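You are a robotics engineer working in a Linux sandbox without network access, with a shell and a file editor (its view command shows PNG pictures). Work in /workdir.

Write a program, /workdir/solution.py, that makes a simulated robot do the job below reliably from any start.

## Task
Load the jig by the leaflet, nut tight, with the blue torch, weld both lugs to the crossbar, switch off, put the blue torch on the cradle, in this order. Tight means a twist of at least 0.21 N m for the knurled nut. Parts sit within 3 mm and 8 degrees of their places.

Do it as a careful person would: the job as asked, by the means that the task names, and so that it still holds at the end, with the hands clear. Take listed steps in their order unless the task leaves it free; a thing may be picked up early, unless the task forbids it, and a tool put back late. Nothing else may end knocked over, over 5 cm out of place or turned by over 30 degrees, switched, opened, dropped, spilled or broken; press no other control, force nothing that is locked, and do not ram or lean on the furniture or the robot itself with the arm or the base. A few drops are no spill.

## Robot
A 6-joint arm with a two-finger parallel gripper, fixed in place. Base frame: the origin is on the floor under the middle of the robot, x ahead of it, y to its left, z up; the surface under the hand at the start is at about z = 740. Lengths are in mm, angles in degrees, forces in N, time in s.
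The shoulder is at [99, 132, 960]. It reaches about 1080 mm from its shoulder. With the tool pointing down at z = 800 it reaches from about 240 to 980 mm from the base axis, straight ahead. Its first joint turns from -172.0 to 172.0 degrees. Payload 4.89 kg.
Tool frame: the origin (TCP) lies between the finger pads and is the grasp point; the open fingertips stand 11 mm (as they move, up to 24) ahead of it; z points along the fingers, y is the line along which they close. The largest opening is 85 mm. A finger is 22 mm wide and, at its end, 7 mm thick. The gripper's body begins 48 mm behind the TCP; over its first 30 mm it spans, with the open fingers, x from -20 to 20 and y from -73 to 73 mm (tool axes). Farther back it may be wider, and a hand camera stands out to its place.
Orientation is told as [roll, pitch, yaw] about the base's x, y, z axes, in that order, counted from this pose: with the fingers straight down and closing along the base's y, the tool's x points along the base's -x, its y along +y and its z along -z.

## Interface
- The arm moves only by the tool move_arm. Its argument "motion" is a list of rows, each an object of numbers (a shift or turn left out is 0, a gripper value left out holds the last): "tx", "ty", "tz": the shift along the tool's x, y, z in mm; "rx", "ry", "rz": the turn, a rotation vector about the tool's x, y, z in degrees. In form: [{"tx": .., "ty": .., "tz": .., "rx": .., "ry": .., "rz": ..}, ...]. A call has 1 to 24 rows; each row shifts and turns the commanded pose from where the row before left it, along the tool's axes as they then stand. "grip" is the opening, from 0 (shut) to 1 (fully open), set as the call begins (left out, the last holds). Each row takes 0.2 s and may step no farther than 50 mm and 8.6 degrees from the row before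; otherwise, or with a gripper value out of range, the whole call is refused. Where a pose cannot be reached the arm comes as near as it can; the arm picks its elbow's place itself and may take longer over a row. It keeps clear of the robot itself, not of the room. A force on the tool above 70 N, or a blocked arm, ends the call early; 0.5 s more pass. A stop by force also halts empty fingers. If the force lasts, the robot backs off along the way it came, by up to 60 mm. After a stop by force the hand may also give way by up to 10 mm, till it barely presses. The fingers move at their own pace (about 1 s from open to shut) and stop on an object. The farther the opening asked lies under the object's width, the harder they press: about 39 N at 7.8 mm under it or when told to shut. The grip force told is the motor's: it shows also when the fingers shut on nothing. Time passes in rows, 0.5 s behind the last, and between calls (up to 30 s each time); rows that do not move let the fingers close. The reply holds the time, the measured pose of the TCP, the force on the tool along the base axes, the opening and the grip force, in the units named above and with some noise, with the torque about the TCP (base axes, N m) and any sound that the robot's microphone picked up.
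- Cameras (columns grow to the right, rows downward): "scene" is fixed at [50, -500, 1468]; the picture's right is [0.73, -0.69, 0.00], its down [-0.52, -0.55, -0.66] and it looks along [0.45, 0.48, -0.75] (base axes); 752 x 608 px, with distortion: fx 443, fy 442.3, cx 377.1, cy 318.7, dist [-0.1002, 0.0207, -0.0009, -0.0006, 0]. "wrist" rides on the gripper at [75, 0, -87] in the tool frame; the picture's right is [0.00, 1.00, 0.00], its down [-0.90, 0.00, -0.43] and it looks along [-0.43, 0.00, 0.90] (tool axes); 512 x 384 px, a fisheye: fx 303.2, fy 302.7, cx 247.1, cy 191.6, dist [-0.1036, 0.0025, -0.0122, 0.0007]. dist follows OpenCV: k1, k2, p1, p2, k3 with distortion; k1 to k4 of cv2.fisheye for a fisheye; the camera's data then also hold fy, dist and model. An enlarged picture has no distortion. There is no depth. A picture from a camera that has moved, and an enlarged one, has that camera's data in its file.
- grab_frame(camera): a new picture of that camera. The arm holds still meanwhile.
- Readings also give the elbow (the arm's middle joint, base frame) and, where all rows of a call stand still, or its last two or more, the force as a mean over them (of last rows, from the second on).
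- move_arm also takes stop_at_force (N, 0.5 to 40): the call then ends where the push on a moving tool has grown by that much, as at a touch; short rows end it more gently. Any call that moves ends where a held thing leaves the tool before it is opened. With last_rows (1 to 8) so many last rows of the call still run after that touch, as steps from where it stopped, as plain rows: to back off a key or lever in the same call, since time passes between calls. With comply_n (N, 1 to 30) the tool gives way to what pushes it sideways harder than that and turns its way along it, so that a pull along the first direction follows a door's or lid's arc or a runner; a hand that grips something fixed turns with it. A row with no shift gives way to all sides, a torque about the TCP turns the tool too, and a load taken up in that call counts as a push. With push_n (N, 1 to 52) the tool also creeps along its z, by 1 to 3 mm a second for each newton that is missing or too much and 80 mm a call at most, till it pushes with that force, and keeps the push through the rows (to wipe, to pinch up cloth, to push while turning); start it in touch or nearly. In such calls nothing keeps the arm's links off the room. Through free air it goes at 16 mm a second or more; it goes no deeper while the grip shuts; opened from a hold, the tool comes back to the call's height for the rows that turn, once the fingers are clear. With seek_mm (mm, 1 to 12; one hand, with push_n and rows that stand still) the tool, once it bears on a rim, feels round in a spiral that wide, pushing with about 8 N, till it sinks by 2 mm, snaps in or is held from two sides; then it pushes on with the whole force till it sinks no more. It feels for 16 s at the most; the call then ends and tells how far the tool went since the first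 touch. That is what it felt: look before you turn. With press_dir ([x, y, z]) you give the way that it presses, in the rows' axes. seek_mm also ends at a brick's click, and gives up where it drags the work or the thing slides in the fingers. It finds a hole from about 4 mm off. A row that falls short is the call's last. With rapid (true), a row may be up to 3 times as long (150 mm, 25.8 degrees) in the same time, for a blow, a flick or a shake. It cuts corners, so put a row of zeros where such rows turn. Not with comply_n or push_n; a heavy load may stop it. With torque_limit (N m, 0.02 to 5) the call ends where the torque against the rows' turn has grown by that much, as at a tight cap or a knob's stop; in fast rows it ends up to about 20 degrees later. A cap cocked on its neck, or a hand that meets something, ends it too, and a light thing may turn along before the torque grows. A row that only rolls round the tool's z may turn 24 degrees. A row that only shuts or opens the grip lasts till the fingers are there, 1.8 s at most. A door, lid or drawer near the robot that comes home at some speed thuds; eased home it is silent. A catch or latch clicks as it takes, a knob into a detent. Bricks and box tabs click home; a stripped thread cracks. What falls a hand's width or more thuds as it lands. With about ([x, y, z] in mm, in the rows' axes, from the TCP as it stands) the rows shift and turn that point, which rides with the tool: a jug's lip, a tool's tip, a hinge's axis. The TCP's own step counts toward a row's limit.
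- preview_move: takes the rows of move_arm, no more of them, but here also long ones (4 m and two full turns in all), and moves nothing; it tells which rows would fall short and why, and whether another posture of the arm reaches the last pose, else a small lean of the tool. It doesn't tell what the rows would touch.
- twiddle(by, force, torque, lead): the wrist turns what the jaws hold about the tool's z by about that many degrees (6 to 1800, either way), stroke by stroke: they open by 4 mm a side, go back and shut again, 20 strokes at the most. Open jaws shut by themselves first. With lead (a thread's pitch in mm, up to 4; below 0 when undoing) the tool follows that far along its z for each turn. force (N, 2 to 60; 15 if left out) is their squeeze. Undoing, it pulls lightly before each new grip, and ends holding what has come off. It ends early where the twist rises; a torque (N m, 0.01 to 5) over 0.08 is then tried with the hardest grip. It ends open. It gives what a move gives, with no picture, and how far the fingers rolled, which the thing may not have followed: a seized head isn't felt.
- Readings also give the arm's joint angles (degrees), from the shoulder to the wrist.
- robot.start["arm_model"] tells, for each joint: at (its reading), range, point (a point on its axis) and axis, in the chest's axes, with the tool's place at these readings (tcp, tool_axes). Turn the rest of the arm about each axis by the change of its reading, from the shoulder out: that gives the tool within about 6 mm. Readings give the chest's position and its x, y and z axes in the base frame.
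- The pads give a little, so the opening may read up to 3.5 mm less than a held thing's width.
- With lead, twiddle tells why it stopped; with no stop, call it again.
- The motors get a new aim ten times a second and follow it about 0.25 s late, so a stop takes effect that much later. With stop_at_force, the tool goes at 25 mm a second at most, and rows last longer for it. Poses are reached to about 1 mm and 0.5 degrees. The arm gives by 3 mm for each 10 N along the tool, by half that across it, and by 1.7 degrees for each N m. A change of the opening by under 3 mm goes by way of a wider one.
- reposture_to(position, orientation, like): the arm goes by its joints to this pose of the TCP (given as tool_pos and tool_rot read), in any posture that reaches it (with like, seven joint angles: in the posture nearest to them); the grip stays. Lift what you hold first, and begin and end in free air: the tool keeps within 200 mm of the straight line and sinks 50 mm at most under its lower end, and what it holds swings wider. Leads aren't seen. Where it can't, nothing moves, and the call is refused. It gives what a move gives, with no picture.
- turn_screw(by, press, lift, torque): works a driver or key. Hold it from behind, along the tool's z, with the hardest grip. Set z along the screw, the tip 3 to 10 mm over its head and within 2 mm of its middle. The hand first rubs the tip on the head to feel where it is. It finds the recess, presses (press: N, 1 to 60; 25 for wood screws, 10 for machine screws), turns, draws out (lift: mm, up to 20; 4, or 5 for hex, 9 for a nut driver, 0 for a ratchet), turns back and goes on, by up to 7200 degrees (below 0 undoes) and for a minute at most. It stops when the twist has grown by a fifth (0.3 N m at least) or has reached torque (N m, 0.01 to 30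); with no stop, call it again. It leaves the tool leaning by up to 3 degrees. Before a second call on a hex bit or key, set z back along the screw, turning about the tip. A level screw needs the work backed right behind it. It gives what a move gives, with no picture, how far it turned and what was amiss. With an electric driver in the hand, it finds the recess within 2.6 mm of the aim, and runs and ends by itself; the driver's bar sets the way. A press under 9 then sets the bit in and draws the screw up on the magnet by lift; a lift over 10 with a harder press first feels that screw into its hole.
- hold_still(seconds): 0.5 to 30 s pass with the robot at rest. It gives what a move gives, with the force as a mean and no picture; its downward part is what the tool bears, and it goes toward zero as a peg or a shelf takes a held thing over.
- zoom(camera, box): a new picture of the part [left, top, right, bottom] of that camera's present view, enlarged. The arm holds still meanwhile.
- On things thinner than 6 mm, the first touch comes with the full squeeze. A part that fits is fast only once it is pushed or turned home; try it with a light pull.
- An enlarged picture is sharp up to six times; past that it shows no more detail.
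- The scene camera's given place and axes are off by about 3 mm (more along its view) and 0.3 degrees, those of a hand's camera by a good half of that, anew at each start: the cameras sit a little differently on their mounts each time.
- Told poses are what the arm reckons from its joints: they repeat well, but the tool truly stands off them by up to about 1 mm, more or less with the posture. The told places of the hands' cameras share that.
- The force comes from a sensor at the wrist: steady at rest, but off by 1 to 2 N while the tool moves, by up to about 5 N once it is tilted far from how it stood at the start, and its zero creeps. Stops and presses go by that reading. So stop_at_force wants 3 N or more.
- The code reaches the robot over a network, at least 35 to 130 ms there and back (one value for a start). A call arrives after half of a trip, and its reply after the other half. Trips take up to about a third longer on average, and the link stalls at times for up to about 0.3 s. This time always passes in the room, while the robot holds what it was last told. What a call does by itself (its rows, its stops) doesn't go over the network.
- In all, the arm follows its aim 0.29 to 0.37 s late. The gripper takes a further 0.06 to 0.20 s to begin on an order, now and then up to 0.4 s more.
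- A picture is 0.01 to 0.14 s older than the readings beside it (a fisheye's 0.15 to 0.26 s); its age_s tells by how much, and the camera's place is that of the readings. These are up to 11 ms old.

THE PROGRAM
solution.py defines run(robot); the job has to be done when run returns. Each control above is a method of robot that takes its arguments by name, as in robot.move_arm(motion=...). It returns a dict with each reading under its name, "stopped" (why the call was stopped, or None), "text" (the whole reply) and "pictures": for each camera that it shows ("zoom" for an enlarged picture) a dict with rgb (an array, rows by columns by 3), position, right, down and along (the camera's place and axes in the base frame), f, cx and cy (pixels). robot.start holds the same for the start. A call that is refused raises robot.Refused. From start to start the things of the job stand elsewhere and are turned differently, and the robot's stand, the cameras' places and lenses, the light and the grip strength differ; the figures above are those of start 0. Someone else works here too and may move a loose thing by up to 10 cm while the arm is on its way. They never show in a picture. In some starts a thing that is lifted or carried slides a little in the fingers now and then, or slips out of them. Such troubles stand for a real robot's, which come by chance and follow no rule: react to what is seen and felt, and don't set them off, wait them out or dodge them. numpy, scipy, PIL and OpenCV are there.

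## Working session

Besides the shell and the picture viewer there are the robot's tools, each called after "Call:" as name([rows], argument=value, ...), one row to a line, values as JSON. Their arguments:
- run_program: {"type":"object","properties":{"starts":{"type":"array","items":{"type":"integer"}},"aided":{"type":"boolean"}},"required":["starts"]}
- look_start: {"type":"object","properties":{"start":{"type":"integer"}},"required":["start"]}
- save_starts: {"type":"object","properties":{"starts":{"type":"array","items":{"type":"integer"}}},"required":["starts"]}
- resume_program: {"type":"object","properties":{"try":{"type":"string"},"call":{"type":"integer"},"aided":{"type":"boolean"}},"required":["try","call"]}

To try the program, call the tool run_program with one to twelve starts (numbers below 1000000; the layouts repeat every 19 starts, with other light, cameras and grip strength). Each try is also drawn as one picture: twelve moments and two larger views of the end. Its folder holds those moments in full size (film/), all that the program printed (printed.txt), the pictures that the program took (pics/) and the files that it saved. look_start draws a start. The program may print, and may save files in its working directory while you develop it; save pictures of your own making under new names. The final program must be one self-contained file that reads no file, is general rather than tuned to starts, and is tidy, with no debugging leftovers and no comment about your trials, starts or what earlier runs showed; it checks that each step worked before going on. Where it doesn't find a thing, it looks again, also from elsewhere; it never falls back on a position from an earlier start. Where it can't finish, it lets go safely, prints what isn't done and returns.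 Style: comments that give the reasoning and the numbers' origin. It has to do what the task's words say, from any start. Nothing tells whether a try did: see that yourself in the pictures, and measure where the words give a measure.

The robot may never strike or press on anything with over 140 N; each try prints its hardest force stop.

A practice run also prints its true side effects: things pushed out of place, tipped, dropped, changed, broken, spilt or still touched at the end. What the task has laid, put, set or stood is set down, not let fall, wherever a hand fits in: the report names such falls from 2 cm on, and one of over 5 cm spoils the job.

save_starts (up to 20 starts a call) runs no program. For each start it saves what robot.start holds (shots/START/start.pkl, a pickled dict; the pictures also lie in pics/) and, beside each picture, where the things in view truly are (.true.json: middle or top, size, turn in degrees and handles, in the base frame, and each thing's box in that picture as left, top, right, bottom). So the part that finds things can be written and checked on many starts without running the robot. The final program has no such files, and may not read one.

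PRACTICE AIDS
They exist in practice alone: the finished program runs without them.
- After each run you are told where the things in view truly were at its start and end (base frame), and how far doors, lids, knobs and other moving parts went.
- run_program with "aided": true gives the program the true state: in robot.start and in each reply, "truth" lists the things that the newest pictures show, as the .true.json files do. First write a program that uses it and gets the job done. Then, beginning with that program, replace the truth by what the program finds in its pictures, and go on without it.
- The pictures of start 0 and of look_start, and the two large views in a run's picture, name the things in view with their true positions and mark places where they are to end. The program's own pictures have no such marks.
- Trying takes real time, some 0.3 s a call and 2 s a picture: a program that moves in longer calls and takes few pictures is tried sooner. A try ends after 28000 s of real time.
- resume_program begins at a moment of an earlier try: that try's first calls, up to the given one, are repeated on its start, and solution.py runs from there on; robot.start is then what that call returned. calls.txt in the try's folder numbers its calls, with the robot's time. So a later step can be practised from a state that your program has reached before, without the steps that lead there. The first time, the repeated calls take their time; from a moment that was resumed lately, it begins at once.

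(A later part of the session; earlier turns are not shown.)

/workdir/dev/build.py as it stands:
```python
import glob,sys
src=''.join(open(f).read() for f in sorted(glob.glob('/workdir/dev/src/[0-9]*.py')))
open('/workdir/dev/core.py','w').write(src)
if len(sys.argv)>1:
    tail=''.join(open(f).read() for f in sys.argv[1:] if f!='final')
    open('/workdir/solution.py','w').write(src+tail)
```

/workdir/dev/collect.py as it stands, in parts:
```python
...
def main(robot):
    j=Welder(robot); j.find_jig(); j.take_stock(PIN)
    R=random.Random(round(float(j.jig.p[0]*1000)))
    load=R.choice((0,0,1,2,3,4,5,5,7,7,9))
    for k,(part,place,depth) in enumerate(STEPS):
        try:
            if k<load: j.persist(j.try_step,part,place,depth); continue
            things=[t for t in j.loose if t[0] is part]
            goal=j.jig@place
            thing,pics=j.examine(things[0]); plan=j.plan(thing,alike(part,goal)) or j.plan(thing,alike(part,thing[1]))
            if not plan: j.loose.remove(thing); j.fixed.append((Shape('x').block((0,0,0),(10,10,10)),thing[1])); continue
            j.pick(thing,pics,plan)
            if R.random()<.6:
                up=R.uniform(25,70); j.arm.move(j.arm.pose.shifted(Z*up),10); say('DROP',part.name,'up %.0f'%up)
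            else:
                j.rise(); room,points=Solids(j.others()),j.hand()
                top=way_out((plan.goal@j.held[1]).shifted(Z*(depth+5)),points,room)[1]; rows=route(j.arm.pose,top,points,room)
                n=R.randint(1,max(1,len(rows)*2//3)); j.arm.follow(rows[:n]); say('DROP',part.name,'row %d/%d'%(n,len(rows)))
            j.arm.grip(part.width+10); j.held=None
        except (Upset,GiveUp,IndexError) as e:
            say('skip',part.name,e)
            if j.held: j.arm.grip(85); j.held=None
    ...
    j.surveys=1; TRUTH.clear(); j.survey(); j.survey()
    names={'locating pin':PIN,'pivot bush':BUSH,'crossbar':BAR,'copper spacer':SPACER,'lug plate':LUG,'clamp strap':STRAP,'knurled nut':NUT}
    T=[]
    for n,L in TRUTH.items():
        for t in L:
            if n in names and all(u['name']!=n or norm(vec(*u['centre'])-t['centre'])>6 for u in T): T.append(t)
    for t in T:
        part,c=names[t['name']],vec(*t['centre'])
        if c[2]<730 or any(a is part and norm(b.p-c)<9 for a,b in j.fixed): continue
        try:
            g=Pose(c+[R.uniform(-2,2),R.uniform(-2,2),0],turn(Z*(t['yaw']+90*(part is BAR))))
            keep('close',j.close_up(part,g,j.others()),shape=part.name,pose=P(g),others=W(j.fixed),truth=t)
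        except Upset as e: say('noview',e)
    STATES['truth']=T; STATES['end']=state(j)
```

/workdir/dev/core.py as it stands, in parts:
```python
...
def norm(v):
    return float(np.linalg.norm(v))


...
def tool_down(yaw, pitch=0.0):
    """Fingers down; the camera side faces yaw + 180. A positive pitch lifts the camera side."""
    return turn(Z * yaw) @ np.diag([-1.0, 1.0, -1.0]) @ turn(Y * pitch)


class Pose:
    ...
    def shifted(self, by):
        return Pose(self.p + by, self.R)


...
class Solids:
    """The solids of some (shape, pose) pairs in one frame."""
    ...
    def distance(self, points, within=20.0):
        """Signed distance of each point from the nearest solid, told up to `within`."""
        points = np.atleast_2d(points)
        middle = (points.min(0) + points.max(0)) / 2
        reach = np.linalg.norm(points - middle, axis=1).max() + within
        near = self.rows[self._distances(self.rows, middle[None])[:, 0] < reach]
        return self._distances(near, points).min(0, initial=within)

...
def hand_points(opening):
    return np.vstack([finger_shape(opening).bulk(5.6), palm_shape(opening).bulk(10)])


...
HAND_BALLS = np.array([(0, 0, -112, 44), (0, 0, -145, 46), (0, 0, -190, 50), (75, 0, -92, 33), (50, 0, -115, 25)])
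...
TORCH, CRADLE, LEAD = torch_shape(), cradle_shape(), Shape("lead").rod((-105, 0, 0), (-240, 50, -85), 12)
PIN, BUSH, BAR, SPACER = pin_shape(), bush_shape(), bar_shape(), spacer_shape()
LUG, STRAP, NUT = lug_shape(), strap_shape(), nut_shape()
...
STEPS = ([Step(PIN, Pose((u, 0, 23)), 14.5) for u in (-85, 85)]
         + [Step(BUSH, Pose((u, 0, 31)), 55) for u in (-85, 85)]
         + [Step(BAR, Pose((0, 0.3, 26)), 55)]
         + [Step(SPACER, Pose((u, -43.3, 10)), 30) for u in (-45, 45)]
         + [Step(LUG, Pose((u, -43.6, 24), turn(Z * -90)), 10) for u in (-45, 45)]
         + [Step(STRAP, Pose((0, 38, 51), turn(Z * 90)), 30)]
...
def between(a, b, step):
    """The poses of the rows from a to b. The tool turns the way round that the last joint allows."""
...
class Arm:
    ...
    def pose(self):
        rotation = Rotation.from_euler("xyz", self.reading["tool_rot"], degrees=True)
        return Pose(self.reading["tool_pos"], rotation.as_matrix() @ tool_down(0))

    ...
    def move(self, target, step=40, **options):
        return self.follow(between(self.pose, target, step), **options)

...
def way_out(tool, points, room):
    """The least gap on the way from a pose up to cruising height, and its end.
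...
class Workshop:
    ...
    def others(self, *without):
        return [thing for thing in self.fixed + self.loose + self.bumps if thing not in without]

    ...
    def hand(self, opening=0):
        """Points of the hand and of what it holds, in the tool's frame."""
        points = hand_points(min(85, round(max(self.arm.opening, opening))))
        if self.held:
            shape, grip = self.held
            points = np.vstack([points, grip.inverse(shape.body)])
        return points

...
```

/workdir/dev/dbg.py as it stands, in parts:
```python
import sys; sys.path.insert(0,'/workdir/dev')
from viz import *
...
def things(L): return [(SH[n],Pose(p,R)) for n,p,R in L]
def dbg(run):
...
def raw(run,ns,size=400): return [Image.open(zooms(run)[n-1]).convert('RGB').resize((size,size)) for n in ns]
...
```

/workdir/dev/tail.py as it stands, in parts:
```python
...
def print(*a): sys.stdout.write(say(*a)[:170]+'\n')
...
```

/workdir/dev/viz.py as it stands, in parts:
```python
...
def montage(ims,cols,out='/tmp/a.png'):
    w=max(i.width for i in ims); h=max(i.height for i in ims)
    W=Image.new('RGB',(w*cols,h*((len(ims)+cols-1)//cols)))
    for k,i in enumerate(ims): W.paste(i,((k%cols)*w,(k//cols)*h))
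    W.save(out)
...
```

View /tmp/a.png

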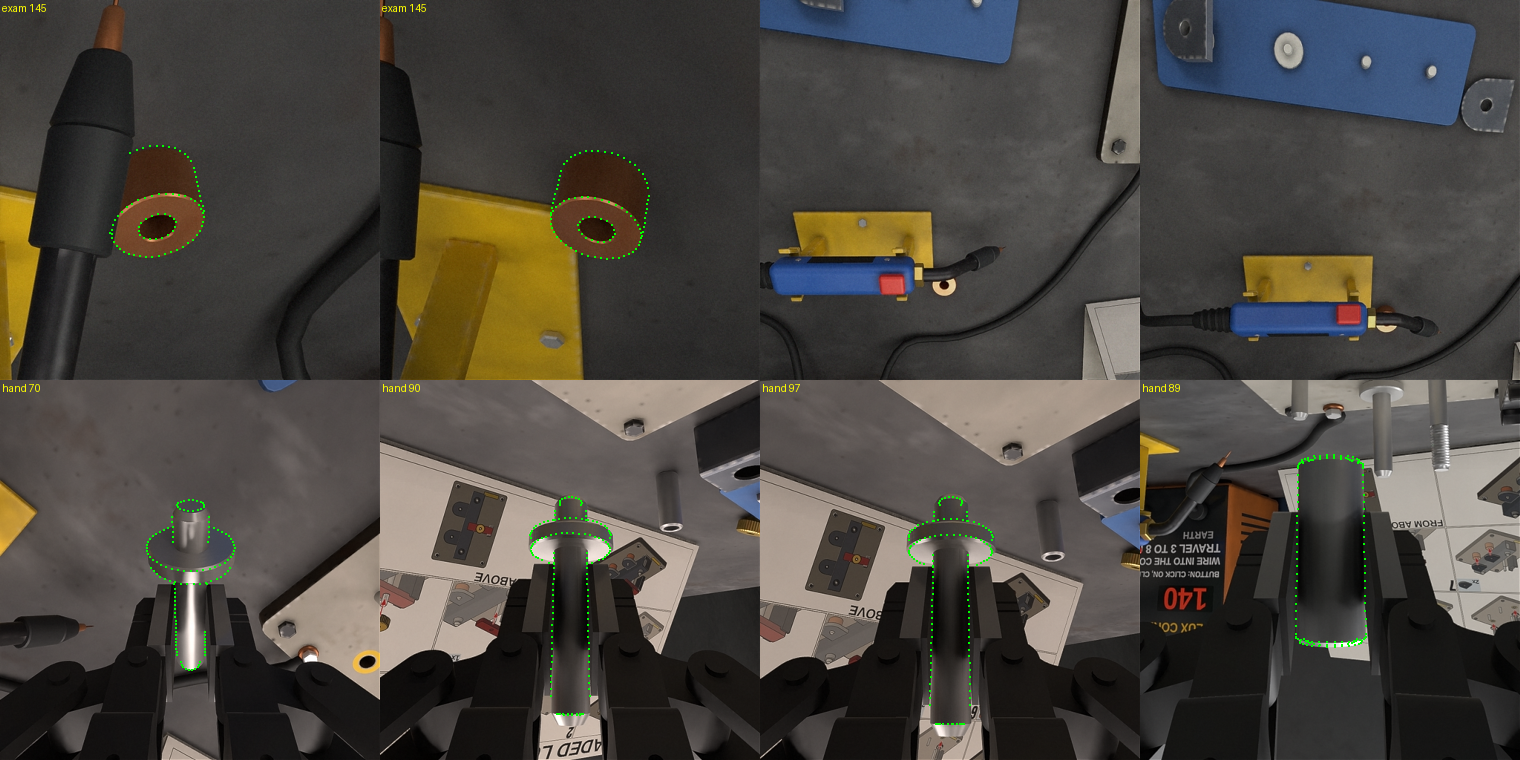

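```bash
cd /workdir && python3 - <<'EOF'
import sys; sys.path.insert(0,'/workdir/dev')
from dbg import *
ims=raw('015_start36',[44,45],380)
ims+=[Image.open('runs/015_start36/film/'+f).convert('RGB').resize((470,380)) for f in ('08_267s.png','09_333s.png')]
montage(ims,4)
s=open('dev/collect.py').read()
s=s.replace("load=R.choice((0,0,1,2,3,4,5,5,7,7,9))","load=R.choice((0,0,0,0,1,1,2))").replace("for k,(part,place,depth) in enumerate(STEPS):","for k,(part,place,depth) in enumerate(STEPS[:5]+STEPS[9:]):")
s=s.replace("up=R.uniform(25,70); j.arm.move(j.arm.pose.shifted(Z*up),10);","top=way_out(j.arm.pose,j.hand(),Solids(j.others()))[1]; d=top.p-j.arm.pose.p; up=R.uniform(25,70); j.arm.move(j.arm.pose.shifted(d*up/max(d[2],1)),10);")
s=s.replace("if c[2]<730 or","if c[2]<730 or part in (LUG,SPACER) or")
open('dev/collect.py','w').write(s)
EOF
python3 dev/build.py dev/tail.py dev/collect.py; sed -n 184,190p runs/015_start36/log.txt | cut -c1-150
```

```text
  #155 t288 move 1 {'stop_at_force': 15} J[252.7 -238.7 112.3] rot[0.9 -0.1 150.1] F[-0.8 0.2 -0.6] T[-0.04, -0.13, 0.0] op38.5 g0  
  #156 t293 move 15 {'grip': 1.0} J[-58.0 -356.7 144.3] rot[0.0 -5.1 150.2] F[-0.3 0.0 -0.1] T[-0.01, -0.04, -0.02] op85.1 g0  
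  #157 zoom z45
  #158 t295 move 6 {'grip': 1.0} J[-23.7 -480.7 144.2] rot[-0.1 -4.6 149.8] F[-0.1 0.2 -0.8] T[-0.01, -0.01, -0.02] op85.1 g0  
  #159 zoom z46
[159 t295] exam lug [-24.8 -418.9  6.4] tilt 0 0.89
[159 t295] plan lug c0.2 lean 0>0 op60 [-9.0 0.0 16.1] to [-45.0 -43.6 24.0]
```

View /tmp/a.png

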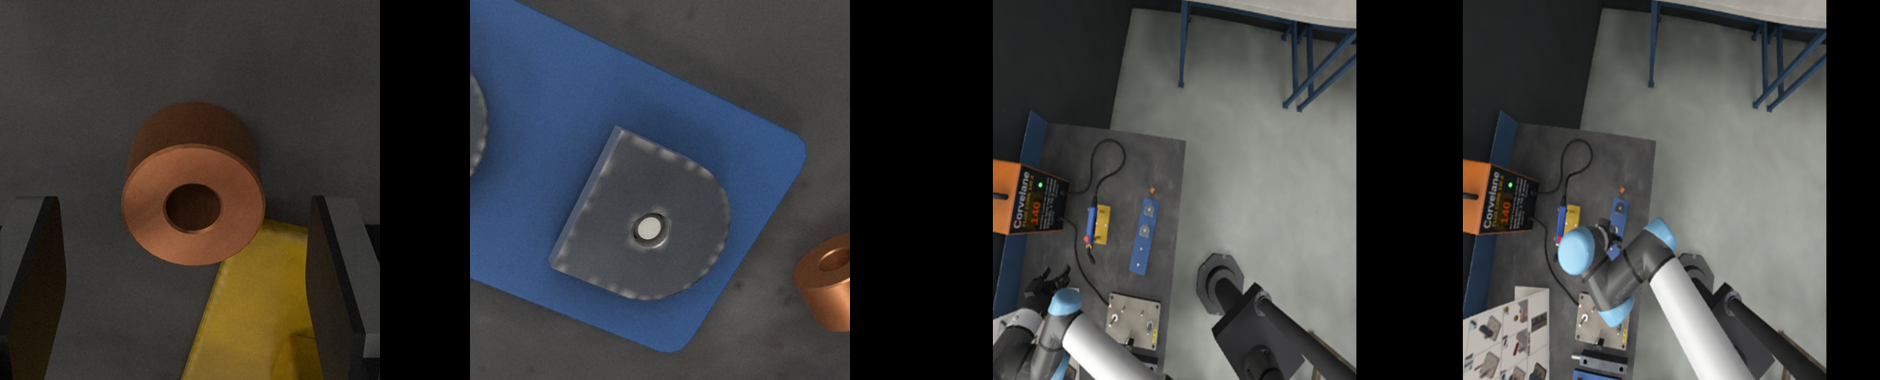

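```bash
cd /workdir && python3 - <<'EOF'
import sys; sys.path.insert(0,'/workdir/dev')
from dbg import *
D=dbg('015_start36'); e=[e for e in D['pics'] if e['n']==145][0]; jig=Pose(*D['states']['end']['jig'])
O=[t for t in things([o for o in e['others']]) if t[0] in (TORCH,)]
room=Solids(O)
def T(p,yaw=150.1): return Pose(jig(p),tool_down(yaw))
def gaps(t,op):
    b=room.distance(t(HAND_BALLS[:,:3]),90)-HAND_BALLS[:,3]
    return round(room.distance(t(hand_points(op))).min(),1),b.round().tolist()
print('descent'); [print(' ',gaps(t,44)) for t in between(T((255.3,-209.4,99.8)),T((255.3,-240.5,35.4)),20)+[T((255.3,-241.5,11))]]
print('hook'); [print(' ',gaps(t,28),gaps(t,38)[0]) for t in between(T((255.4,-241.3,34.6)),T((254.2,-241,104.2)),20)]
EOF
```

```text
descent
  (np.float64(20.0), [46.0, 44.0, 40.0, 57.0, 65.0])
  (np.float64(18.9), [46.0, 44.0, 40.0, 57.0, 65.0])
  (np.float64(16.4), [38.0, 44.0, 40.0, 57.0, 65.0])
  (np.float64(10.2), [23.0, 44.0, 40.0, 57.0, 65.0])
  (np.float64(6.3), [7.0, 26.0, 40.0, 57.0, 65.0])
hook
  (np.float64(14.8), [34.0, 44.0, 40.0, 57.0, 65.0]) 15.3
  (np.float64(16.3), [46.0, 44.0, 40.0, 57.0, 65.0]) 16.1
  (np.float64(20.0), [46.0, 44.0, 40.0, 57.0, 65.0]) 20.0
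  (np.float64(20.0), [46.0, 44.0, 40.0, 57.0, 65.0]) 20.0
```

Call:
run_program(starts=[23,25,27,28,30,32,34,38,40,41,43,55], aided=true)

```text
start 23: the program ran to its end; ended at 295 s after 191 calls; force stops 0; side effects: none; picture: runs/016_start23/film.png
truly, at the start (base frame, mm): crossbar middle [677.0, -301.0, 760.0], turned -130.0 degrees; locating pin middle [815.0, -332.0, 777.0], turned -43.0 degrees; pivot bush middle [865.0, -217.0, 777.0], turned 137.0 degrees; copper spacer middle [236.0, -503.0, 750.0], turned -91.0 degrees; lug plate middle [267.0, -588.0, 763.0], turned -134.0 degrees; locating pin middle [517.0, -364.0, 793.0], turned -148.0 degrees; pivot bush middle [822.0, -141.0, 777.0], turned 171.0 degrees; copper spacer middle [469.0, -549.0, 750.0], turned -144.0 degrees; lug plate middle [212.0, -646.0, 763.0], turned -134.0 degrees; clamp strap middle [787.0, -251.0, 764.0], turned -135.0 degrees; knurled nut middle [960.0, -157.0, 748.0], turned 164.0 degrees; blue torch middle [479.0, -738.0, 807.0], turned -135.0 degrees; cradle top [460.0, -756.0, 819.0], turned -135.0 degrees; blue lug board middle [283.0, -571.0, 752.0], turned -134.0 degrees; red torch button middle [492.0, -724.0, 856.0], slid to -0.0 (shut 0.0, open 4.0)
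truly, at the end (base frame, mm): crossbar middle [670.0, -320.0, 760.0], turned -141.0 degrees; locating pin middle [743.0, -301.0, 757.0], turned 10.0 degrees; pivot bush middle [865.0, -215.0, 777.0], turned 126.0 degrees; copper spacer middle [236.0, -503.0, 750.0], turned -91.0 degrees; lug plate middle [267.0, -588.0, 763.0], turned -134.0 degrees; locating pin middle [501.0, -339.0, 793.0], turned -177.0 degrees; pivot bush middle [789.0, -157.0, 777.0], turned 146.0 degrees; copper spacer middle [469.0, -549.0, 750.0], turned -144.0 degrees; lug plate middle [212.0, -646.0, 763.0], turned -134.0 degrees; clamp strap middle [788.0, -251.0, 764.0], turned -136.0 degrees; knurled nut middle [743.0, -249.0, 760.0], turned -178.0 degrees; blue torch middle [479.0, -738.0, 807.0], turned -135.0 degrees; cradle top [460.0, -756.0, 819.0], turned -135.0 degrees; blue pin board middle [757.0, -168.0, 754.0], turned -135.0 degrees; leaflet middle [879.0, -637.0, 873.0], turned -117.0 degrees
truly, parts that move: red torch button slides from 0 (shut) to 4 (open) mm: -0 at the start, -0 to -0 on the way, -0 at the end

start 25: the program ran to its end; ended at 328 s after 190 calls; force stops 0; side effects: none; picture: runs/016_start25/film.png
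truly, at the start (base frame, mm): crossbar middle [595.0, -218.0, 760.0], turned 46.0 degrees; locating pin middle [524.0, -370.0, 793.0], turned 13.0 degrees; pivot bush middle [859.0, -260.0, 765.0], turned -151.0 degrees; copper spacer middle [158.0, -662.0, 750.0], turned 145.0 degrees; lug plate middle [309.0, -518.0, 763.0], turned -135.0 degrees; locating pin middle [885.0, -65.0, 777.0], turned 34.0 degrees; pivot bush middle [738.0, -127.0, 777.0], turned 35.0 degrees; copper spacer middle [444.0, -541.0, 750.0], turned 74.0 degrees; lug plate middle [253.0, -575.0, 763.0], turned -135.0 degrees; clamp strap middle [757.0, -178.0, 764.0], turned -132.0 degrees; knurled nut middle [885.0, -169.0, 748.0], turned -129.0 degrees; blue torch middle [443.0, -702.0, 807.0], turned -135.0 degrees; cradle top [425.0, -721.0, 819.0], turned -135.0 degrees; blue pin board middle [722.0, -98.0, 754.0], turned -132.0 degrees
truly, at the end (base frame, mm): crossbar middle [596.0, -219.0, 760.0], turned 46.0 degrees; locating pin middle [574.0, -459.0, 768.0], turned 37.0 degrees; pivot bush middle [835.0, -286.0, 750.0], turned 137.0 degrees; copper spacer middle [158.0, -662.0, 750.0], turned 145.0 degrees; lug plate middle [309.0, -518.0, 763.0], turned -135.0 degrees; locating pin middle [933.0, 7.0, 752.0], turned -127.0 degrees; pivot bush middle [737.0, -127.0, 777.0], turned 51.0 degrees; copper spacer middle [444.0, -541.0, 750.0], turned 74.0 degrees; lug plate middle [253.0, -575.0, 763.0], turned -135.0 degrees; clamp strap middle [724.0, -179.0, 762.0], turned -149.0 degrees; knurled nut middle [885.0, -169.0, 748.0], turned -145.0 degrees; blue torch middle [443.0, -702.0, 807.0], turned -135.0 degrees; cradle top [425.0, -721.0, 819.0], turned -135.0 degrees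; blue pin board middle [722.0, -98.0, 754.0], turned -132.0 degrees; leaflet middle [869.0, -594.0, 873.0], turned -121.0 degrees
truly, parts that move: red torch button slides from 0 (shut) to 4 (open) mm: -0 at the start, -0 to -0 on the way, -0 at the end

start 27: the program ran to its end; ended at 315 s after 191 calls; force stops 0; side effects: none; picture: runs/016_start27/film.png
truly, at the start (base frame, mm): crossbar middle [693.0, 289.0, 760.0], turned -95.0 degrees; locating pin middle [659.0, 149.0, 793.0], turned -14.0 degrees; pivot bush middle [503.0, 444.0, 777.0], turned -177.0 degrees; copper spacer middle [602.0, -56.0, 750.0], turned 36.0 degrees; lug plate middle [541.0, -149.0, 763.0], turned -91.0 degrees; locating pin middle [451.0, 356.0, 777.0], turned -78.0 degrees; pivot bush middle [551.0, 494.0, 777.0], turned -2.0 degrees; copper spacer middle [634.0, -213.0, 750.0], turned 35.0 degrees; lug plate middle [540.0, -229.0, 763.0], turned -91.0 degrees; clamp strap middle [696.0, 428.0, 764.0], turned -84.0 degrees; knurled nut middle [722.0, 554.0, 760.0], turned -67.0 degrees; blue torch middle [810.0, -184.0, 807.0], turned -90.0 degrees; cradle top [810.0, -210.0, 819.0], turned -90.0 degrees; blue lug board middle [541.0, -126.0, 752.0], turned -91.0 degrees; blue pin board middle [612.0, 455.0, 754.0], turned -84.0 degrees
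truly, at the end (base frame, mm): crossbar middle [697.0, 192.0, 792.0], turned -90.0 degrees; locating pin middle [617.0, 101.0, 768.0], turned -65.0 degrees; pivot bush middle [504.0, 407.0, 777.0], turned -178.0 degrees; copper spacer middle [602.0, -56.0, 750.0], turned 36.0 degrees; lug plate middle [541.0, -149.0, 763.0], turned -91.0 degrees; locating pin middle [451.0, 356.0, 777.0], turned -88.0 degrees; pivot bush middle [551.0, 494.0, 777.0], turned -6.0 degrees; copper spacer middle [634.0, -213.0, 750.0], turned 35.0 degrees; lug plate middle [540.0, -229.0, 763.0], turned -91.0 degrees; clamp strap middle [696.0, 429.0, 764.0], turned -86.0 degrees; knurled nut middle [721.0, 553.0, 760.0], turned -73.0 degrees; blue torch middle [810.0, -184.0, 807.0], turned -90.0 degrees; cradle top [810.0, -210.0, 819.0], turned -90.0 degrees; blue pin board middle [612.0, 455.0, 754.0], turned -84.0 degrees
truly, parts that move: red torch button slides from 0 (shut) to 4 (open) mm: -0 at the start, -0 to -0 on the way, -0 at the end

start 28: the program ran to its end; ended at 324 s after 198 calls; force stops 0; side effects: none; picture: runs/016_start28/film.png
truly, at the start (base frame, mm): crossbar middle [657.0, -332.0, 760.0], turned -140.0 degrees; locating pin middle [479.0, -409.0, 793.0], turned -78.0 degrees; pivot bush middle [799.0, -462.0, 765.0], turned -159.0 degrees; copper spacer middle [169.0, -731.0, 750.0], turned -80.0 degrees; lug plate middle [298.0, -760.0, 763.0], turned -154.0 degrees; locating pin middle [948.0, -236.0, 777.0], turned -145.0 degrees; pivot bush middle [851.0, -307.0, 750.0], turned -139.0 degrees; copper spacer middle [523.0, -655.0, 750.0], turned 90.0 degrees; lug plate middle [226.0, -795.0, 763.0], turned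 -154.0 degrees; clamp strap middle [774.0, -284.0, 764.0], turned -136.0 degrees; knurled nut middle [844.0, -410.0, 748.0], turned 61.0 degrees; blue torch middle [479.0, -808.0, 807.0], turned -135.0 degrees; cradle top [460.0, -827.0, 819.0], turned -135.0 degrees
truly, at the end (base frame, mm): crossbar middle [656.0, -332.0, 760.0], turned -141.0 degrees; locating pin middle [485.0, -385.0, 779.0], turned -108.0 degrees; pivot bush middle [799.0, -462.0, 765.0], turned -170.0 degrees; copper spacer middle [169.0, -731.0, 750.0], turned -80.0 degrees; lug plate middle [298.0, -760.0, 763.0], turned -154.0 degrees; locating pin middle [605.0, -505.0, 779.0], turned -179.0 degrees; pivot bush middle [911.0, -361.0, 750.0], turned -139.0 degrees; copper spacer middle [523.0, -655.0, 750.0], turned 90.0 degrees; lug plate middle [226.0, -795.0, 763.0], turned -154.0 degrees; clamp strap middle [685.0, -344.0, 785.0], turned 146.0 degrees; knurled nut middle [860.0, -372.0, 748.0], turned -115.0 degrees; blue torch middle [479.0, -808.0, 807.0], turned -135.0 degrees; cradle top [460.0, -827.0, 819.0], turned -135.0 degrees; leaflet middle [880.0, -673.0, 873.0], turned -120.0 degrees; blue pin board middle [744.0, -202.0, 754.0], turned -136.0 degrees
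truly, parts that move: red torch button slides from 0 (shut) to 4 (open) mm: -0 at the start, -0 to -0 on the way, -0 at the end

start 30: the program ran to its end; ended at 331 s after 201 calls; force stops 0; side effects: pivot bush on the floor; picture: runs/016_start30/film.png
truly, at the start (base frame, mm): crossbar middle [488.0, -193.0, 760.0], turned -133.0 degrees; locating pin middle [578.0, -66.0, 789.0], turned -141.0 degrees; pivot bush middle [714.0, -10.0, 777.0], turned 105.0 degrees; copper spacer middle [386.0, -438.0, 750.0], turned -129.0 degrees; lug plate middle [122.0, -478.0, 763.0], turned -131.0 degrees; locating pin middle [677.0, -296.0, 777.0], turned 119.0 degrees; pivot bush middle [346.0, -155.0, 765.0], turned 66.0 degrees; copper spacer middle [295.0, -453.0, 750.0], turned -128.0 degrees; lug plate middle [69.0, -538.0, 763.0], turned -131.0 degrees; clamp strap middle [699.0, -116.0, 764.0], turned -123.0 degrees; knurled nut middle [764.0, -215.0, 748.0], turned 40.0 degrees; blue torch middle [337.0, -667.0, 807.0], turned -135.0 degrees; cradle top [318.0, -686.0, 819.0], turned -135.0 degrees; red torch button middle [351.0, -653.0, 856.0], slid to -0.0 (shut 0.0, open 4.0); blue lug board middle [137.0, -461.0, 752.0], turned -131.0 degrees
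truly, at the end (base frame, mm): crossbar middle [506.0, -192.0, 760.0], turned -1.0 degrees; locating pin middle [463.0, -364.0, 779.0], turned 159.0 degrees; pivot bush middle [714.0, -9.0, 777.0], turned 100.0 degrees; copper spacer middle [386.0, -438.0, 750.0], turned -129.0 degrees; lug plate middle [122.0, -478.0, 763.0], turned -131.0 degrees; locating pin middle [343.0, -244.0, 779.0], turned 59.0 degrees; copper spacer middle [295.0, -453.0, 750.0], turned -128.0 degrees; lug plate middle [69.0, -538.0, 763.0], turned -131.0 degrees; clamp strap middle [698.0, -117.0, 764.0], turned -126.0 degrees; knurled nut middle [577.0, -249.0, 788.0], turned 83.0 degrees; blue torch middle [337.0, -667.0, 807.0], turned -135.0 degrees; cradle top [318.0, -686.0, 819.0], turned -135.0 degrees; blue pin board middle [650.0, -43.0, 754.0], turned -123.0 degrees; leaflet middle [789.0, -555.0, 873.0], turned -142.0 degrees
truly, parts that move: red torch button slides from 0 (shut) to 4 (open) mm: -0 at the start, -0 to -0 on the way, -0 at the end

start 32: the program ran to its end; ended at 313 s after 190 calls; force stops 0; side effects: none; picture: runs/016_start32/film.png
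truly, at the start (base frame, mm): crossbar middle [341.0, 591.0, 760.0], turned -43.0 degrees; locating pin middle [470.0, 453.0, 793.0], turned 156.0 degrees; pivot bush middle [302.0, 838.0, 765.0], turned -72.0 degrees; copper spacer middle [656.0, 59.0, 755.0], turned 11.0 degrees; lug plate middle [638.0, 171.0, 763.0], turned -53.0 degrees; locating pin middle [217.0, 872.0, 777.0], turned -119.0 degrees; pivot bush middle [257.0, 756.0, 777.0], turned -124.0 degrees; copper spacer middle [731.0, 308.0, 750.0], turned -71.0 degrees; lug plate middle [687.0, 108.0, 763.0], turned -53.0 degrees; clamp strap middle [322.0, 743.0, 764.0], turned -44.0 degrees; knurled nut middle [387.0, 793.0, 748.0], turned 59.0 degrees; blue torch middle [809.0, 408.0, 807.0], turned -45.0 degrees; cradle top [827.0, 389.0, 819.0], turned -45.0 degrees; blue pin board middle [241.0, 710.0, 754.0], turned -44.0 degrees
truly, at the end (base frame, mm): crossbar middle [339.0, 588.0, 760.0], turned -43.0 degrees; locating pin middle [604.0, 496.0, 752.0], turned -164.0 degrees; pivot bush middle [284.0, 866.0, 750.0], turned -149.0 degrees; lug plate middle [638.0, 171.0, 763.0], turned -53.0 degrees; locating pin middle [182.0, 810.0, 752.0], turned 124.0 degrees; pivot bush middle [256.0, 756.0, 777.0], turned -132.0 degrees; clamp strap middle [415.0, 549.0, 768.0], turned -76.0 degrees; knurled nut middle [373.0, 814.0, 755.0], turned 35.0 degrees; blue torch middle [809.0, 408.0, 807.0], turned -45.0 degrees; blue pin board middle [241.0, 710.0, 754.0], turned -44.0 degrees; leaflet middle [591.0, 852.0, 873.0], turned -57.0 degrees
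truly, parts that move: red torch button slides from 0 (shut) to 4 (open) mm: -0 at the start, -0 to -0 on the way, -0 at the end

start 34: the program ran to its end; ended at 321 s after 188 calls; force stops 0; side effects: pivot bush on the floor; picture: runs/016_start34/film.png
truly, at the start (base frame, mm): crossbar middle [714.0, 186.0, 760.0], turned -85.0 degrees; locating pin middle [807.0, 364.0, 777.0], turned 123.0 degrees; pivot bush middle [484.0, 420.0, 765.0], turned -15.0 degrees; copper spacer middle [571.0, -460.0, 750.0], turned -106.0 degrees; lug plate middle [687.0, -394.0, 763.0], turned -91.0 degrees; locating pin middle [665.0, 44.0, 793.0], turned -29.0 degrees; pivot bush middle [649.0, 233.0, 749.0], turned -173.0 degrees; copper spacer middle [704.0, -130.0, 750.0], turned 35.0 degrees; lug plate middle [685.0, -474.0, 763.0], turned -91.0 degrees; clamp strap middle [700.0, 326.0, 764.0], turned -88.0 degrees; knurled nut middle [668.0, 465.0, 754.0], turned 176.0 degrees; blue torch middle [860.0, -284.0, 807.0], turned -90.0 degrees; cradle top [860.0, -310.0, 819.0], turned -90.0 degrees; blue pin board middle [619.0, 358.0, 754.0], turned -88.0 degrees
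truly, at the end (base frame, mm): crossbar middle [736.0, 102.0, 802.0], turned -88.0 degrees; locating pin middle [784.0, 309.0, 752.0], turned 163.0 degrees; copper spacer middle [571.0, -460.0, 750.0], turned -106.0 degrees; lug plate middle [687.0, -394.0, 763.0], turned -91.0 degrees; locating pin middle [723.0, 126.0, 761.0], turned 94.0 degrees; pivot bush middle [649.0, 246.0, 756.0], turned -158.0 degrees; copper spacer middle [704.0, -130.0, 750.0], turned 35.0 degrees; lug plate middle [685.0, -474.0, 763.0], turned -91.0 degrees; clamp strap middle [690.0, 321.0, 764.0], turned -100.0 degrees; knurled nut middle [670.0, 452.0, 760.0], turned -177.0 degrees; blue torch middle [860.0, -284.0, 807.0], turned -90.0 degrees; cradle top [860.0, -310.0, 819.0], turned -90.0 degrees; blue pin board middle [619.0, 358.0, 754.0], turned -88.0 degrees
truly, parts that move: red torch button slides from 0 (shut) to 4 (open) mm: -0 at the start, -0 to -0 on the way, -0 at the end

start 38: the program ran to its end; ended at 294 s after 178 calls; force stops 0; side effects: none; picture: runs/016_start38/film.png
truly, at the start (base frame, mm): crossbar middle [681.0, 319.0, 760.0], turned -96.0 degrees; locating pin middle [692.0, 512.0, 789.0], turned 51.0 degrees; pivot bush middle [769.0, 440.0, 750.0], turned -87.0 degrees; copper spacer middle [703.0, -261.0, 750.0], turned 4.0 degrees; lug plate middle [573.0, -177.0, 763.0], turned -73.0 degrees; locating pin middle [549.0, 151.0, 793.0], turned -27.0 degrees; pivot bush middle [481.0, 366.0, 765.0], turned -177.0 degrees; copper spacer middle [771.0, 154.0, 750.0], turned 118.0 degrees; lug plate middle [596.0, -254.0, 763.0], turned -73.0 degrees; clamp strap middle [694.0, 428.0, 764.0], turned -90.0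 degrees; knurled nut middle [714.0, 568.0, 754.0], turned -81.0 degrees; blue torch middle [810.0, -134.0, 807.0], turned -90.0 degrees; cradle top [810.0, -160.0, 819.0], turned -90.0 degrees; blue pin board middle [614.0, 464.0, 754.0], turned -90.0 degrees
truly, at the end (base frame, mm): crossbar middle [684.0, 322.0, 760.0], turned -98.0 degrees; locating pin middle [691.0, 512.0, 789.0], turned 71.0 degrees; pivot bush middle [769.0, 440.0, 750.0], turned -87.0 degrees; copper spacer middle [703.0, -261.0, 750.0], turned 4.0 degrees; locating pin middle [492.0, -18.0, 752.0], turned 5.0 degrees; pivot bush middle [459.0, 249.0, 758.0], turned -32.0 degrees; copper spacer middle [771.0, 154.0, 750.0], turned 118.0 degrees; lug plate middle [596.0, -254.0, 763.0], turned -73.0 degrees; clamp strap middle [645.0, 313.0, 785.0], turned 0.0 degrees; knurled nut middle [938.0, 466.0, 755.0], turned 161.0 degrees; blue torch middle [810.0, -134.0, 807.0], turned -90.0 degrees; cradle top [810.0, -160.0, 819.0], turned -90.0 degrees; leaflet middle [994.0, 282.0, 873.0], turned -109.0 degrees; blue pin board middle [614.0, 464.0, 754.0], turned -90.0 degrees
truly, parts that move: red torch button slides from 0 (shut) to 4 (open) mm: -0 at the start, -0 to -0 on the way, -0 at the end

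start 40: the program ran to its end; ended at 312 s after 191 calls; force stops 0; side effects: none; picture: runs/016_start40/film.png
truly, at the start (base frame, mm): crossbar middle [690.0, -401.0, 760.0], turned -126.0 degrees; locating pin middle [719.0, -100.0, 789.0], turned -58.0 degrees; pivot bush middle [910.0, -307.0, 765.0], turned -44.0 degrees; copper spacer middle [288.0, -673.0, 762.0], turned 164.0 degrees; lug plate middle [195.0, -700.0, 763.0], turned -155.0 degrees; locating pin middle [621.0, -201.0, 789.0], turned -8.0 degrees; pivot bush middle [685.0, -582.0, 765.0], turned -172.0 degrees; copper spacer middle [552.0, -710.0, 750.0], turned 153.0 degrees; lug plate middle [122.0, -733.0, 763.0], turned -155.0 degrees; clamp strap middle [778.0, -318.0, 764.0], turned -135.0 degrees; knurled nut middle [851.0, -190.0, 751.0], turned 76.0 degrees; blue torch middle [443.0, -844.0, 807.0], turned -135.0 degrees; cradle top [425.0, -863.0, 819.0], turned -135.0 degrees; blue lug board middle [216.0, -690.0, 752.0], turned -155.0 degrees
truly, at the end (base frame, mm): crossbar middle [653.0, -519.0, 794.0], turned -131.0 degrees; locating pin middle [622.0, -306.0, 752.0], turned 142.0 degrees; pivot bush middle [640.0, -724.0, 750.0], turned -165.0 degrees; copper spacer middle [288.0, -673.0, 762.0], turned 164.0 degrees; lug plate middle [195.0, -700.0, 763.0], turned -155.0 degrees; locating pin middle [622.0, -200.0, 789.0], turned -22.0 degrees; pivot bush middle [693.0, -618.0, 750.0], turned -167.0 degrees; copper spacer middle [552.0, -710.0, 750.0], turned 153.0 degrees; lug plate middle [122.0, -733.0, 763.0], turned -155.0 degrees; clamp strap middle [777.0, -318.0, 764.0], turned -135.0 degrees; knurled nut middle [874.0, -219.0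, 756.0], turned -33.0 degrees; blue torch middle [443.0, -844.0, 807.0], turned -135.0 degrees; cradle top [425.0, -863.0, 819.0], turned -135.0 degrees; blue pin board middle [747.0, -237.0, 754.0], turned -135.0 degrees
truly, parts that move: red torch button slides from 0 (shut) to 4 (open) mm: -0 at the start, -0 to -0 on the way, -0 at the end

start 41: the program ran to its end; ended at 317 s after 190 calls; force stops 0; side effects: none; picture: runs/016_start41/film.png
truly, at the start (base frame, mm): crossbar middle [544.0, -173.0, 760.0], turned -137.0 degrees; locating pin middle [695.0, -320.0, 777.0], turned 91.0 degrees; pivot bush middle [631.0, 20.0, 750.0], turned -136.0 degrees; copper spacer middle [143.0, -477.0, 756.0], turned 18.0 degrees; lug plate middle [226.0, -503.0, 763.0], turned -160.0 degrees; locating pin middle [508.0, -328.0, 793.0], turned -16.0 degrees; pivot bush middle [849.0, -83.0, 765.0], turned -36.0 degrees; copper spacer middle [324.0, -304.0, 750.0], turned -164.0 degrees; lug plate middle [151.0, -531.0, 763.0], turned -160.0 degrees; clamp strap middle [736.0, -202.0, 764.0], turned -138.0 degrees; knurled nut middle [827.0, -224.0, 748.0], turned -122.0 degrees; blue torch middle [408.0, -667.0, 807.0], turned -135.0 degrees; cradle top [389.0, -686.0, 819.0], turned -135.0 degrees; blue pin board middle [708.0, -120.0, 754.0], turned -138.0 degrees; leaflet middle [795.0, -562.0, 873.0], turned -122.0 degrees
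truly, at the end (base frame, mm): crossbar middle [544.0, -175.0, 760.0], turned -138.0 degrees; locating pin middle [695.0, -319.0, 777.0], turned 93.0 degrees; copper spacer middle [143.0, -477.0, 756.0], turned 18.0 degrees; lug plate middle [226.0, -503.0, 763.0], turned -160.0 degrees; locating pin middle [448.0, -339.0, 768.0], turned -119.0 degrees; copper spacer middle [324.0, -304.0, 750.0], turned -164.0 degrees; lug plate middle [151.0, -531.0, 763.0], turned -160.0 degrees; clamp strap middle [681.0, -225.0, 758.0], turned 174.0 degrees; knurled nut middle [600.0, -416.0, 755.0], turned -105.0 degrees; blue torch middle [408.0, -667.0, 807.0], turned -135.0 degrees; cradle top [389.0, -686.0, 819.0], turned -135.0 degrees; red torch button middle [421.0, -653.0, 856.0], slid to -0.0 (shut 0.0, open 4.0); leaflet middle [795.0, -562.0, 873.0], turned -122.0 degrees; blue lug board middle [248.0, -495.0, 752.0], turned -160.0 degrees; blue pin board middle [708.0, -120.0, 754.0], turned -138.0 degrees
truly, parts that move: red torch button slides from 0 (shut) to 4 (open) mm: -0 at the start, -0 to -0 on the way, -0 at the end

start 43: the program ran to its end; ended at 308 s after 192 calls; force stops 0; side effects: none; picture: runs/016_start43/film.png
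truly, at the start (base frame, mm): crossbar middle [748.0, 207.0, 760.0], turned -90.0 degrees; locating pin middle [781.0, 100.0, 793.0], turned -34.0 degrees; pivot bush middle [589.0, 183.0, 765.0], turned 15.0 degrees; copper spacer middle [711.0, -344.0, 750.0], turned -123.0 degrees; lug plate middle [605.0, -228.0, 763.0], turned -96.0 degrees; locating pin middle [686.0, 601.0, 751.0], turned 160.0 degrees; pivot bush middle [712.0, 309.0, 765.0], turned -99.0 degrees; copper spacer middle [719.0, -251.0, 750.0], turned 136.0 degrees; lug plate middle [597.0, -307.0, 763.0], turned -96.0 degrees; clamp strap middle [797.0, 369.0, 764.0], turned -98.0 degrees; knurled nut middle [890.0, 327.0, 748.0], turned -105.0 degrees; blue torch middle [910.0, -234.0, 807.0], turned -90.0 degrees; cradle top [910.0, -260.0, 819.0], turned -90.0 degrees; blue pin board middle [722.0, 414.0, 754.0], turned -98.0 degrees
truly, at the end (base frame, mm): crossbar middle [790.0, 147.0, 801.0], turned -99.0 degrees; locating pin middle [681.0, 82.0, 793.0], turned -38.0 degrees; pivot bush middle [555.0, 281.0, 750.0], turned 130.0 degrees; copper spacer middle [711.0, -344.0, 750.0], turned -123.0 degrees; lug plate middle [605.0, -228.0, 763.0], turned -96.0 degrees; pivot bush middle [691.0, 285.0, 750.0], turned -40.0 degrees; copper spacer middle [719.0, -251.0, 750.0], turned 136.0 degrees; lug plate middle [597.0, -307.0, 763.0], turned -96.0 degrees; clamp strap middle [845.0, 273.0, 745.0], turned 34.0 degrees; knurled nut middle [913.0, 192.0, 748.0], turned 62.0 degrees; blue torch middle [910.0, -234.0, 807.0], turned -90.0 degrees; cradle top [910.0, -260.0, 819.0], turned -90.0 degrees; leaflet middle [1084.0, 202.0, 873.0], turned -105.0 degrees; red torch button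 middle [910.0, -214.0, 856.0], slid to -0.0 (shut 0.0, open 4.0); blue pin board middle [722.0, 414.0, 754.0], turned -98.0 degrees
truly, parts that move: red torch button slides from 0 (shut) to 4 (open) mm: -0 at the start, -0 to -0 on the way, -0 at the end

start 55: the program ran to its end; ended at 305 s after 187 calls; force stops 0; side effects: locating pin on the floor; picture: runs/016_start55/film.png
truly, at the start (base frame, mm): crossbar middle [525.0, -350.0, 760.0], turned -137.0 degrees; locating pin middle [361.0, -463.0, 793.0], turned 98.0 degrees; pivot bush middle [616.0, -371.0, 765.0], turned 50.0 degrees; copper spacer middle [448.0, -832.0, 750.0], turned 62.0 degrees; lug plate middle [187.0, -710.0, 763.0], turned -142.0 degrees; locating pin middle [613.0, -506.0, 777.0], turned 157.0 degrees; pivot bush middle [795.0, -223.0, 765.0], turned -33.0 degrees; copper spacer middle [74.0, -783.0, 750.0], turned -137.0 degrees; lug plate middle [124.0, -759.0, 763.0], turned -142.0 degrees; clamp strap middle [689.0, -343.0, 764.0], turned -135.0 degrees; knurled nut middle [829.0, -276.0, 748.0], turned -69.0 degrees; blue torch middle [372.0, -844.0, 807.0], turned -135.0 degrees; cradle top [354.0, -863.0, 819.0], turned -135.0 degrees; blue pin board middle [658.0, -262.0, 754.0], turned -135.0 degrees
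truly, at the end (base frame, mm): crossbar middle [528.0, -354.0, 760.0], turned -134.0 degrees; pivot bush middle [520.0, -387.0, 765.0], turned 31.0 degrees; copper spacer middle [448.0, -832.0, 750.0], turned 62.0 degrees; lug plate middle [187.0, -710.0, 763.0], turned -142.0 degrees; locating pin middle [647.0, -431.0, 756.0], turned 135.0 degrees; pivot bush middle [795.0, -222.0, 765.0], turned -41.0 degrees; copper spacer middle [74.0, -783.0, 750.0], turned -137.0 degrees; lug plate middle [124.0, -759.0, 763.0], turned -142.0 degrees; clamp strap middle [529.0, -414.0, 752.0], turned 141.0 degrees; knurled nut middle [786.0, -102.0, 748.0], turned 38.0 degrees; blue torch middle [372.0, -844.0, 807.0], turned -135.0 degrees; cradle top [354.0, -863.0, 819.0], turned -135.0 degrees; blue pin board middle [658.0, -262.0, 754.0], turned -135.0 degrees
truly, parts that move: red torch button slides from 0 (shut) to 4 (open) mm: -0 at the start, -0 to -0 on the way, -0 at the end
```

```bash
cd /workdir && cat > dev/drops.py <<'EOF'
import sys; sys.path.insert(0,'/workdir/dev')
from dbg import *
NM={'locating pin':PIN,'pivot bush':BUSH,'crossbar':BAR,'copper spacer':SPACER,'lug plate':LUG,'clamp strap':STRAP,'knurled nut':NUT}
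RUNS=[f.split('/')[-1] for f in sorted(glob.glob('/workdir/runs/01[56]_*'))]
def case(run):
    D=dbg(run); E=D['states']['end']; jig=Pose(*E['jig']); fixed=things(E['fixed'])
    T=[t for t in D['states']['truth'] if t['centre'][2]>730 and not any(a is NM[t['name']] and norm(b.p-t['centre'])<9 for a,b in fixed)]
    return D,jig,fixed,T,[e for e in D['pics'] if e['tag']=='survey'],[e for e in D['pics'] if e['tag']=='close']
if __name__=='__main__':
    out={}
    for run in RUNS:
        D,jig,fixed,T,S,C=case(run)
        for e in C:
            t=e['truth']; out.setdefault(e['shape'],[]).append('%d/%d'%(t['centre'][2]-740,t['tilt']))
    for k,v in out.items(): print(k,len(v),*sorted(v,key=lambda s:int(s.split('/')[1])))
EOF
python3 dev/drops.py; grep -E "plan spacer|torch " runs/011_start55/log.txt | head -4
```

```text
spacer 14 10/0 10/0 10/0 10/0 22/0 10/0 10/0 10/0 10/0 10/0 22/0 14/90 14/90 10/180
lug 20 16/0 31/0 23/0 4/0 4/0 23/0 23/0 23/20 26/21 24/24 26/24 26/24 26/26 26/26 26/28 35/90 12/160 20/170 4/180 4/180
strap 24 24/0 24/0 24/0 24/0 24/0 5/0 24/0 24/0 24/0 45/0 24/0 24/0 45/0 24/0 5/0 12/10 18/13 17/16 22/25 31/90 12/90 28/90 12/90 5/180
nut 24 20/0 8/0 8/0 8/0 20/0 20/0 8/0 20/0 48/0 20/0 8/0 23/19 15/52 15/90 26/90 15/90 15/90 15/90 15/90 16/138 15/149 20/180 8/180 8/180
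crossbar 14 20/0 20/0 20/0 20/0 20/0 20/0 20/0 20/0 52/18 54/18 55/19 61/22 62/23 20/90
bush 25 25/0 37/0 37/0 37/0 37/0 37/0 25/0 37/0 37/0 25/0 25/0 10/90 10/90 10/90 10/90 10/90 10/90 10/90 10/90 10/90 10/90 10/90 21/91 16/108 18/115
pin 20 37/0 53/0 37/0 49/0 49/0 37/0 53/0 17/86 16/87 28/98 12/100 28/100 12/100 12/100 12/100 12/100 12/100 28/100 12/100 21/118
[151 t309] plan spacer c0.6 lean 0>0 op44 depth 30 [0.0 0.0 17.4]
[175 t362] plan spacer c0.8 lean 14>15 op44 depth 30 [6.2 0.0 20.1]
[370 t902] torch [210.6 -329.9  79.3] [-0.1 -0.6 0.0]
[378 t917] torch [210.8 -329.3  78.8] [-0.4 -0.5 -0.0]
```

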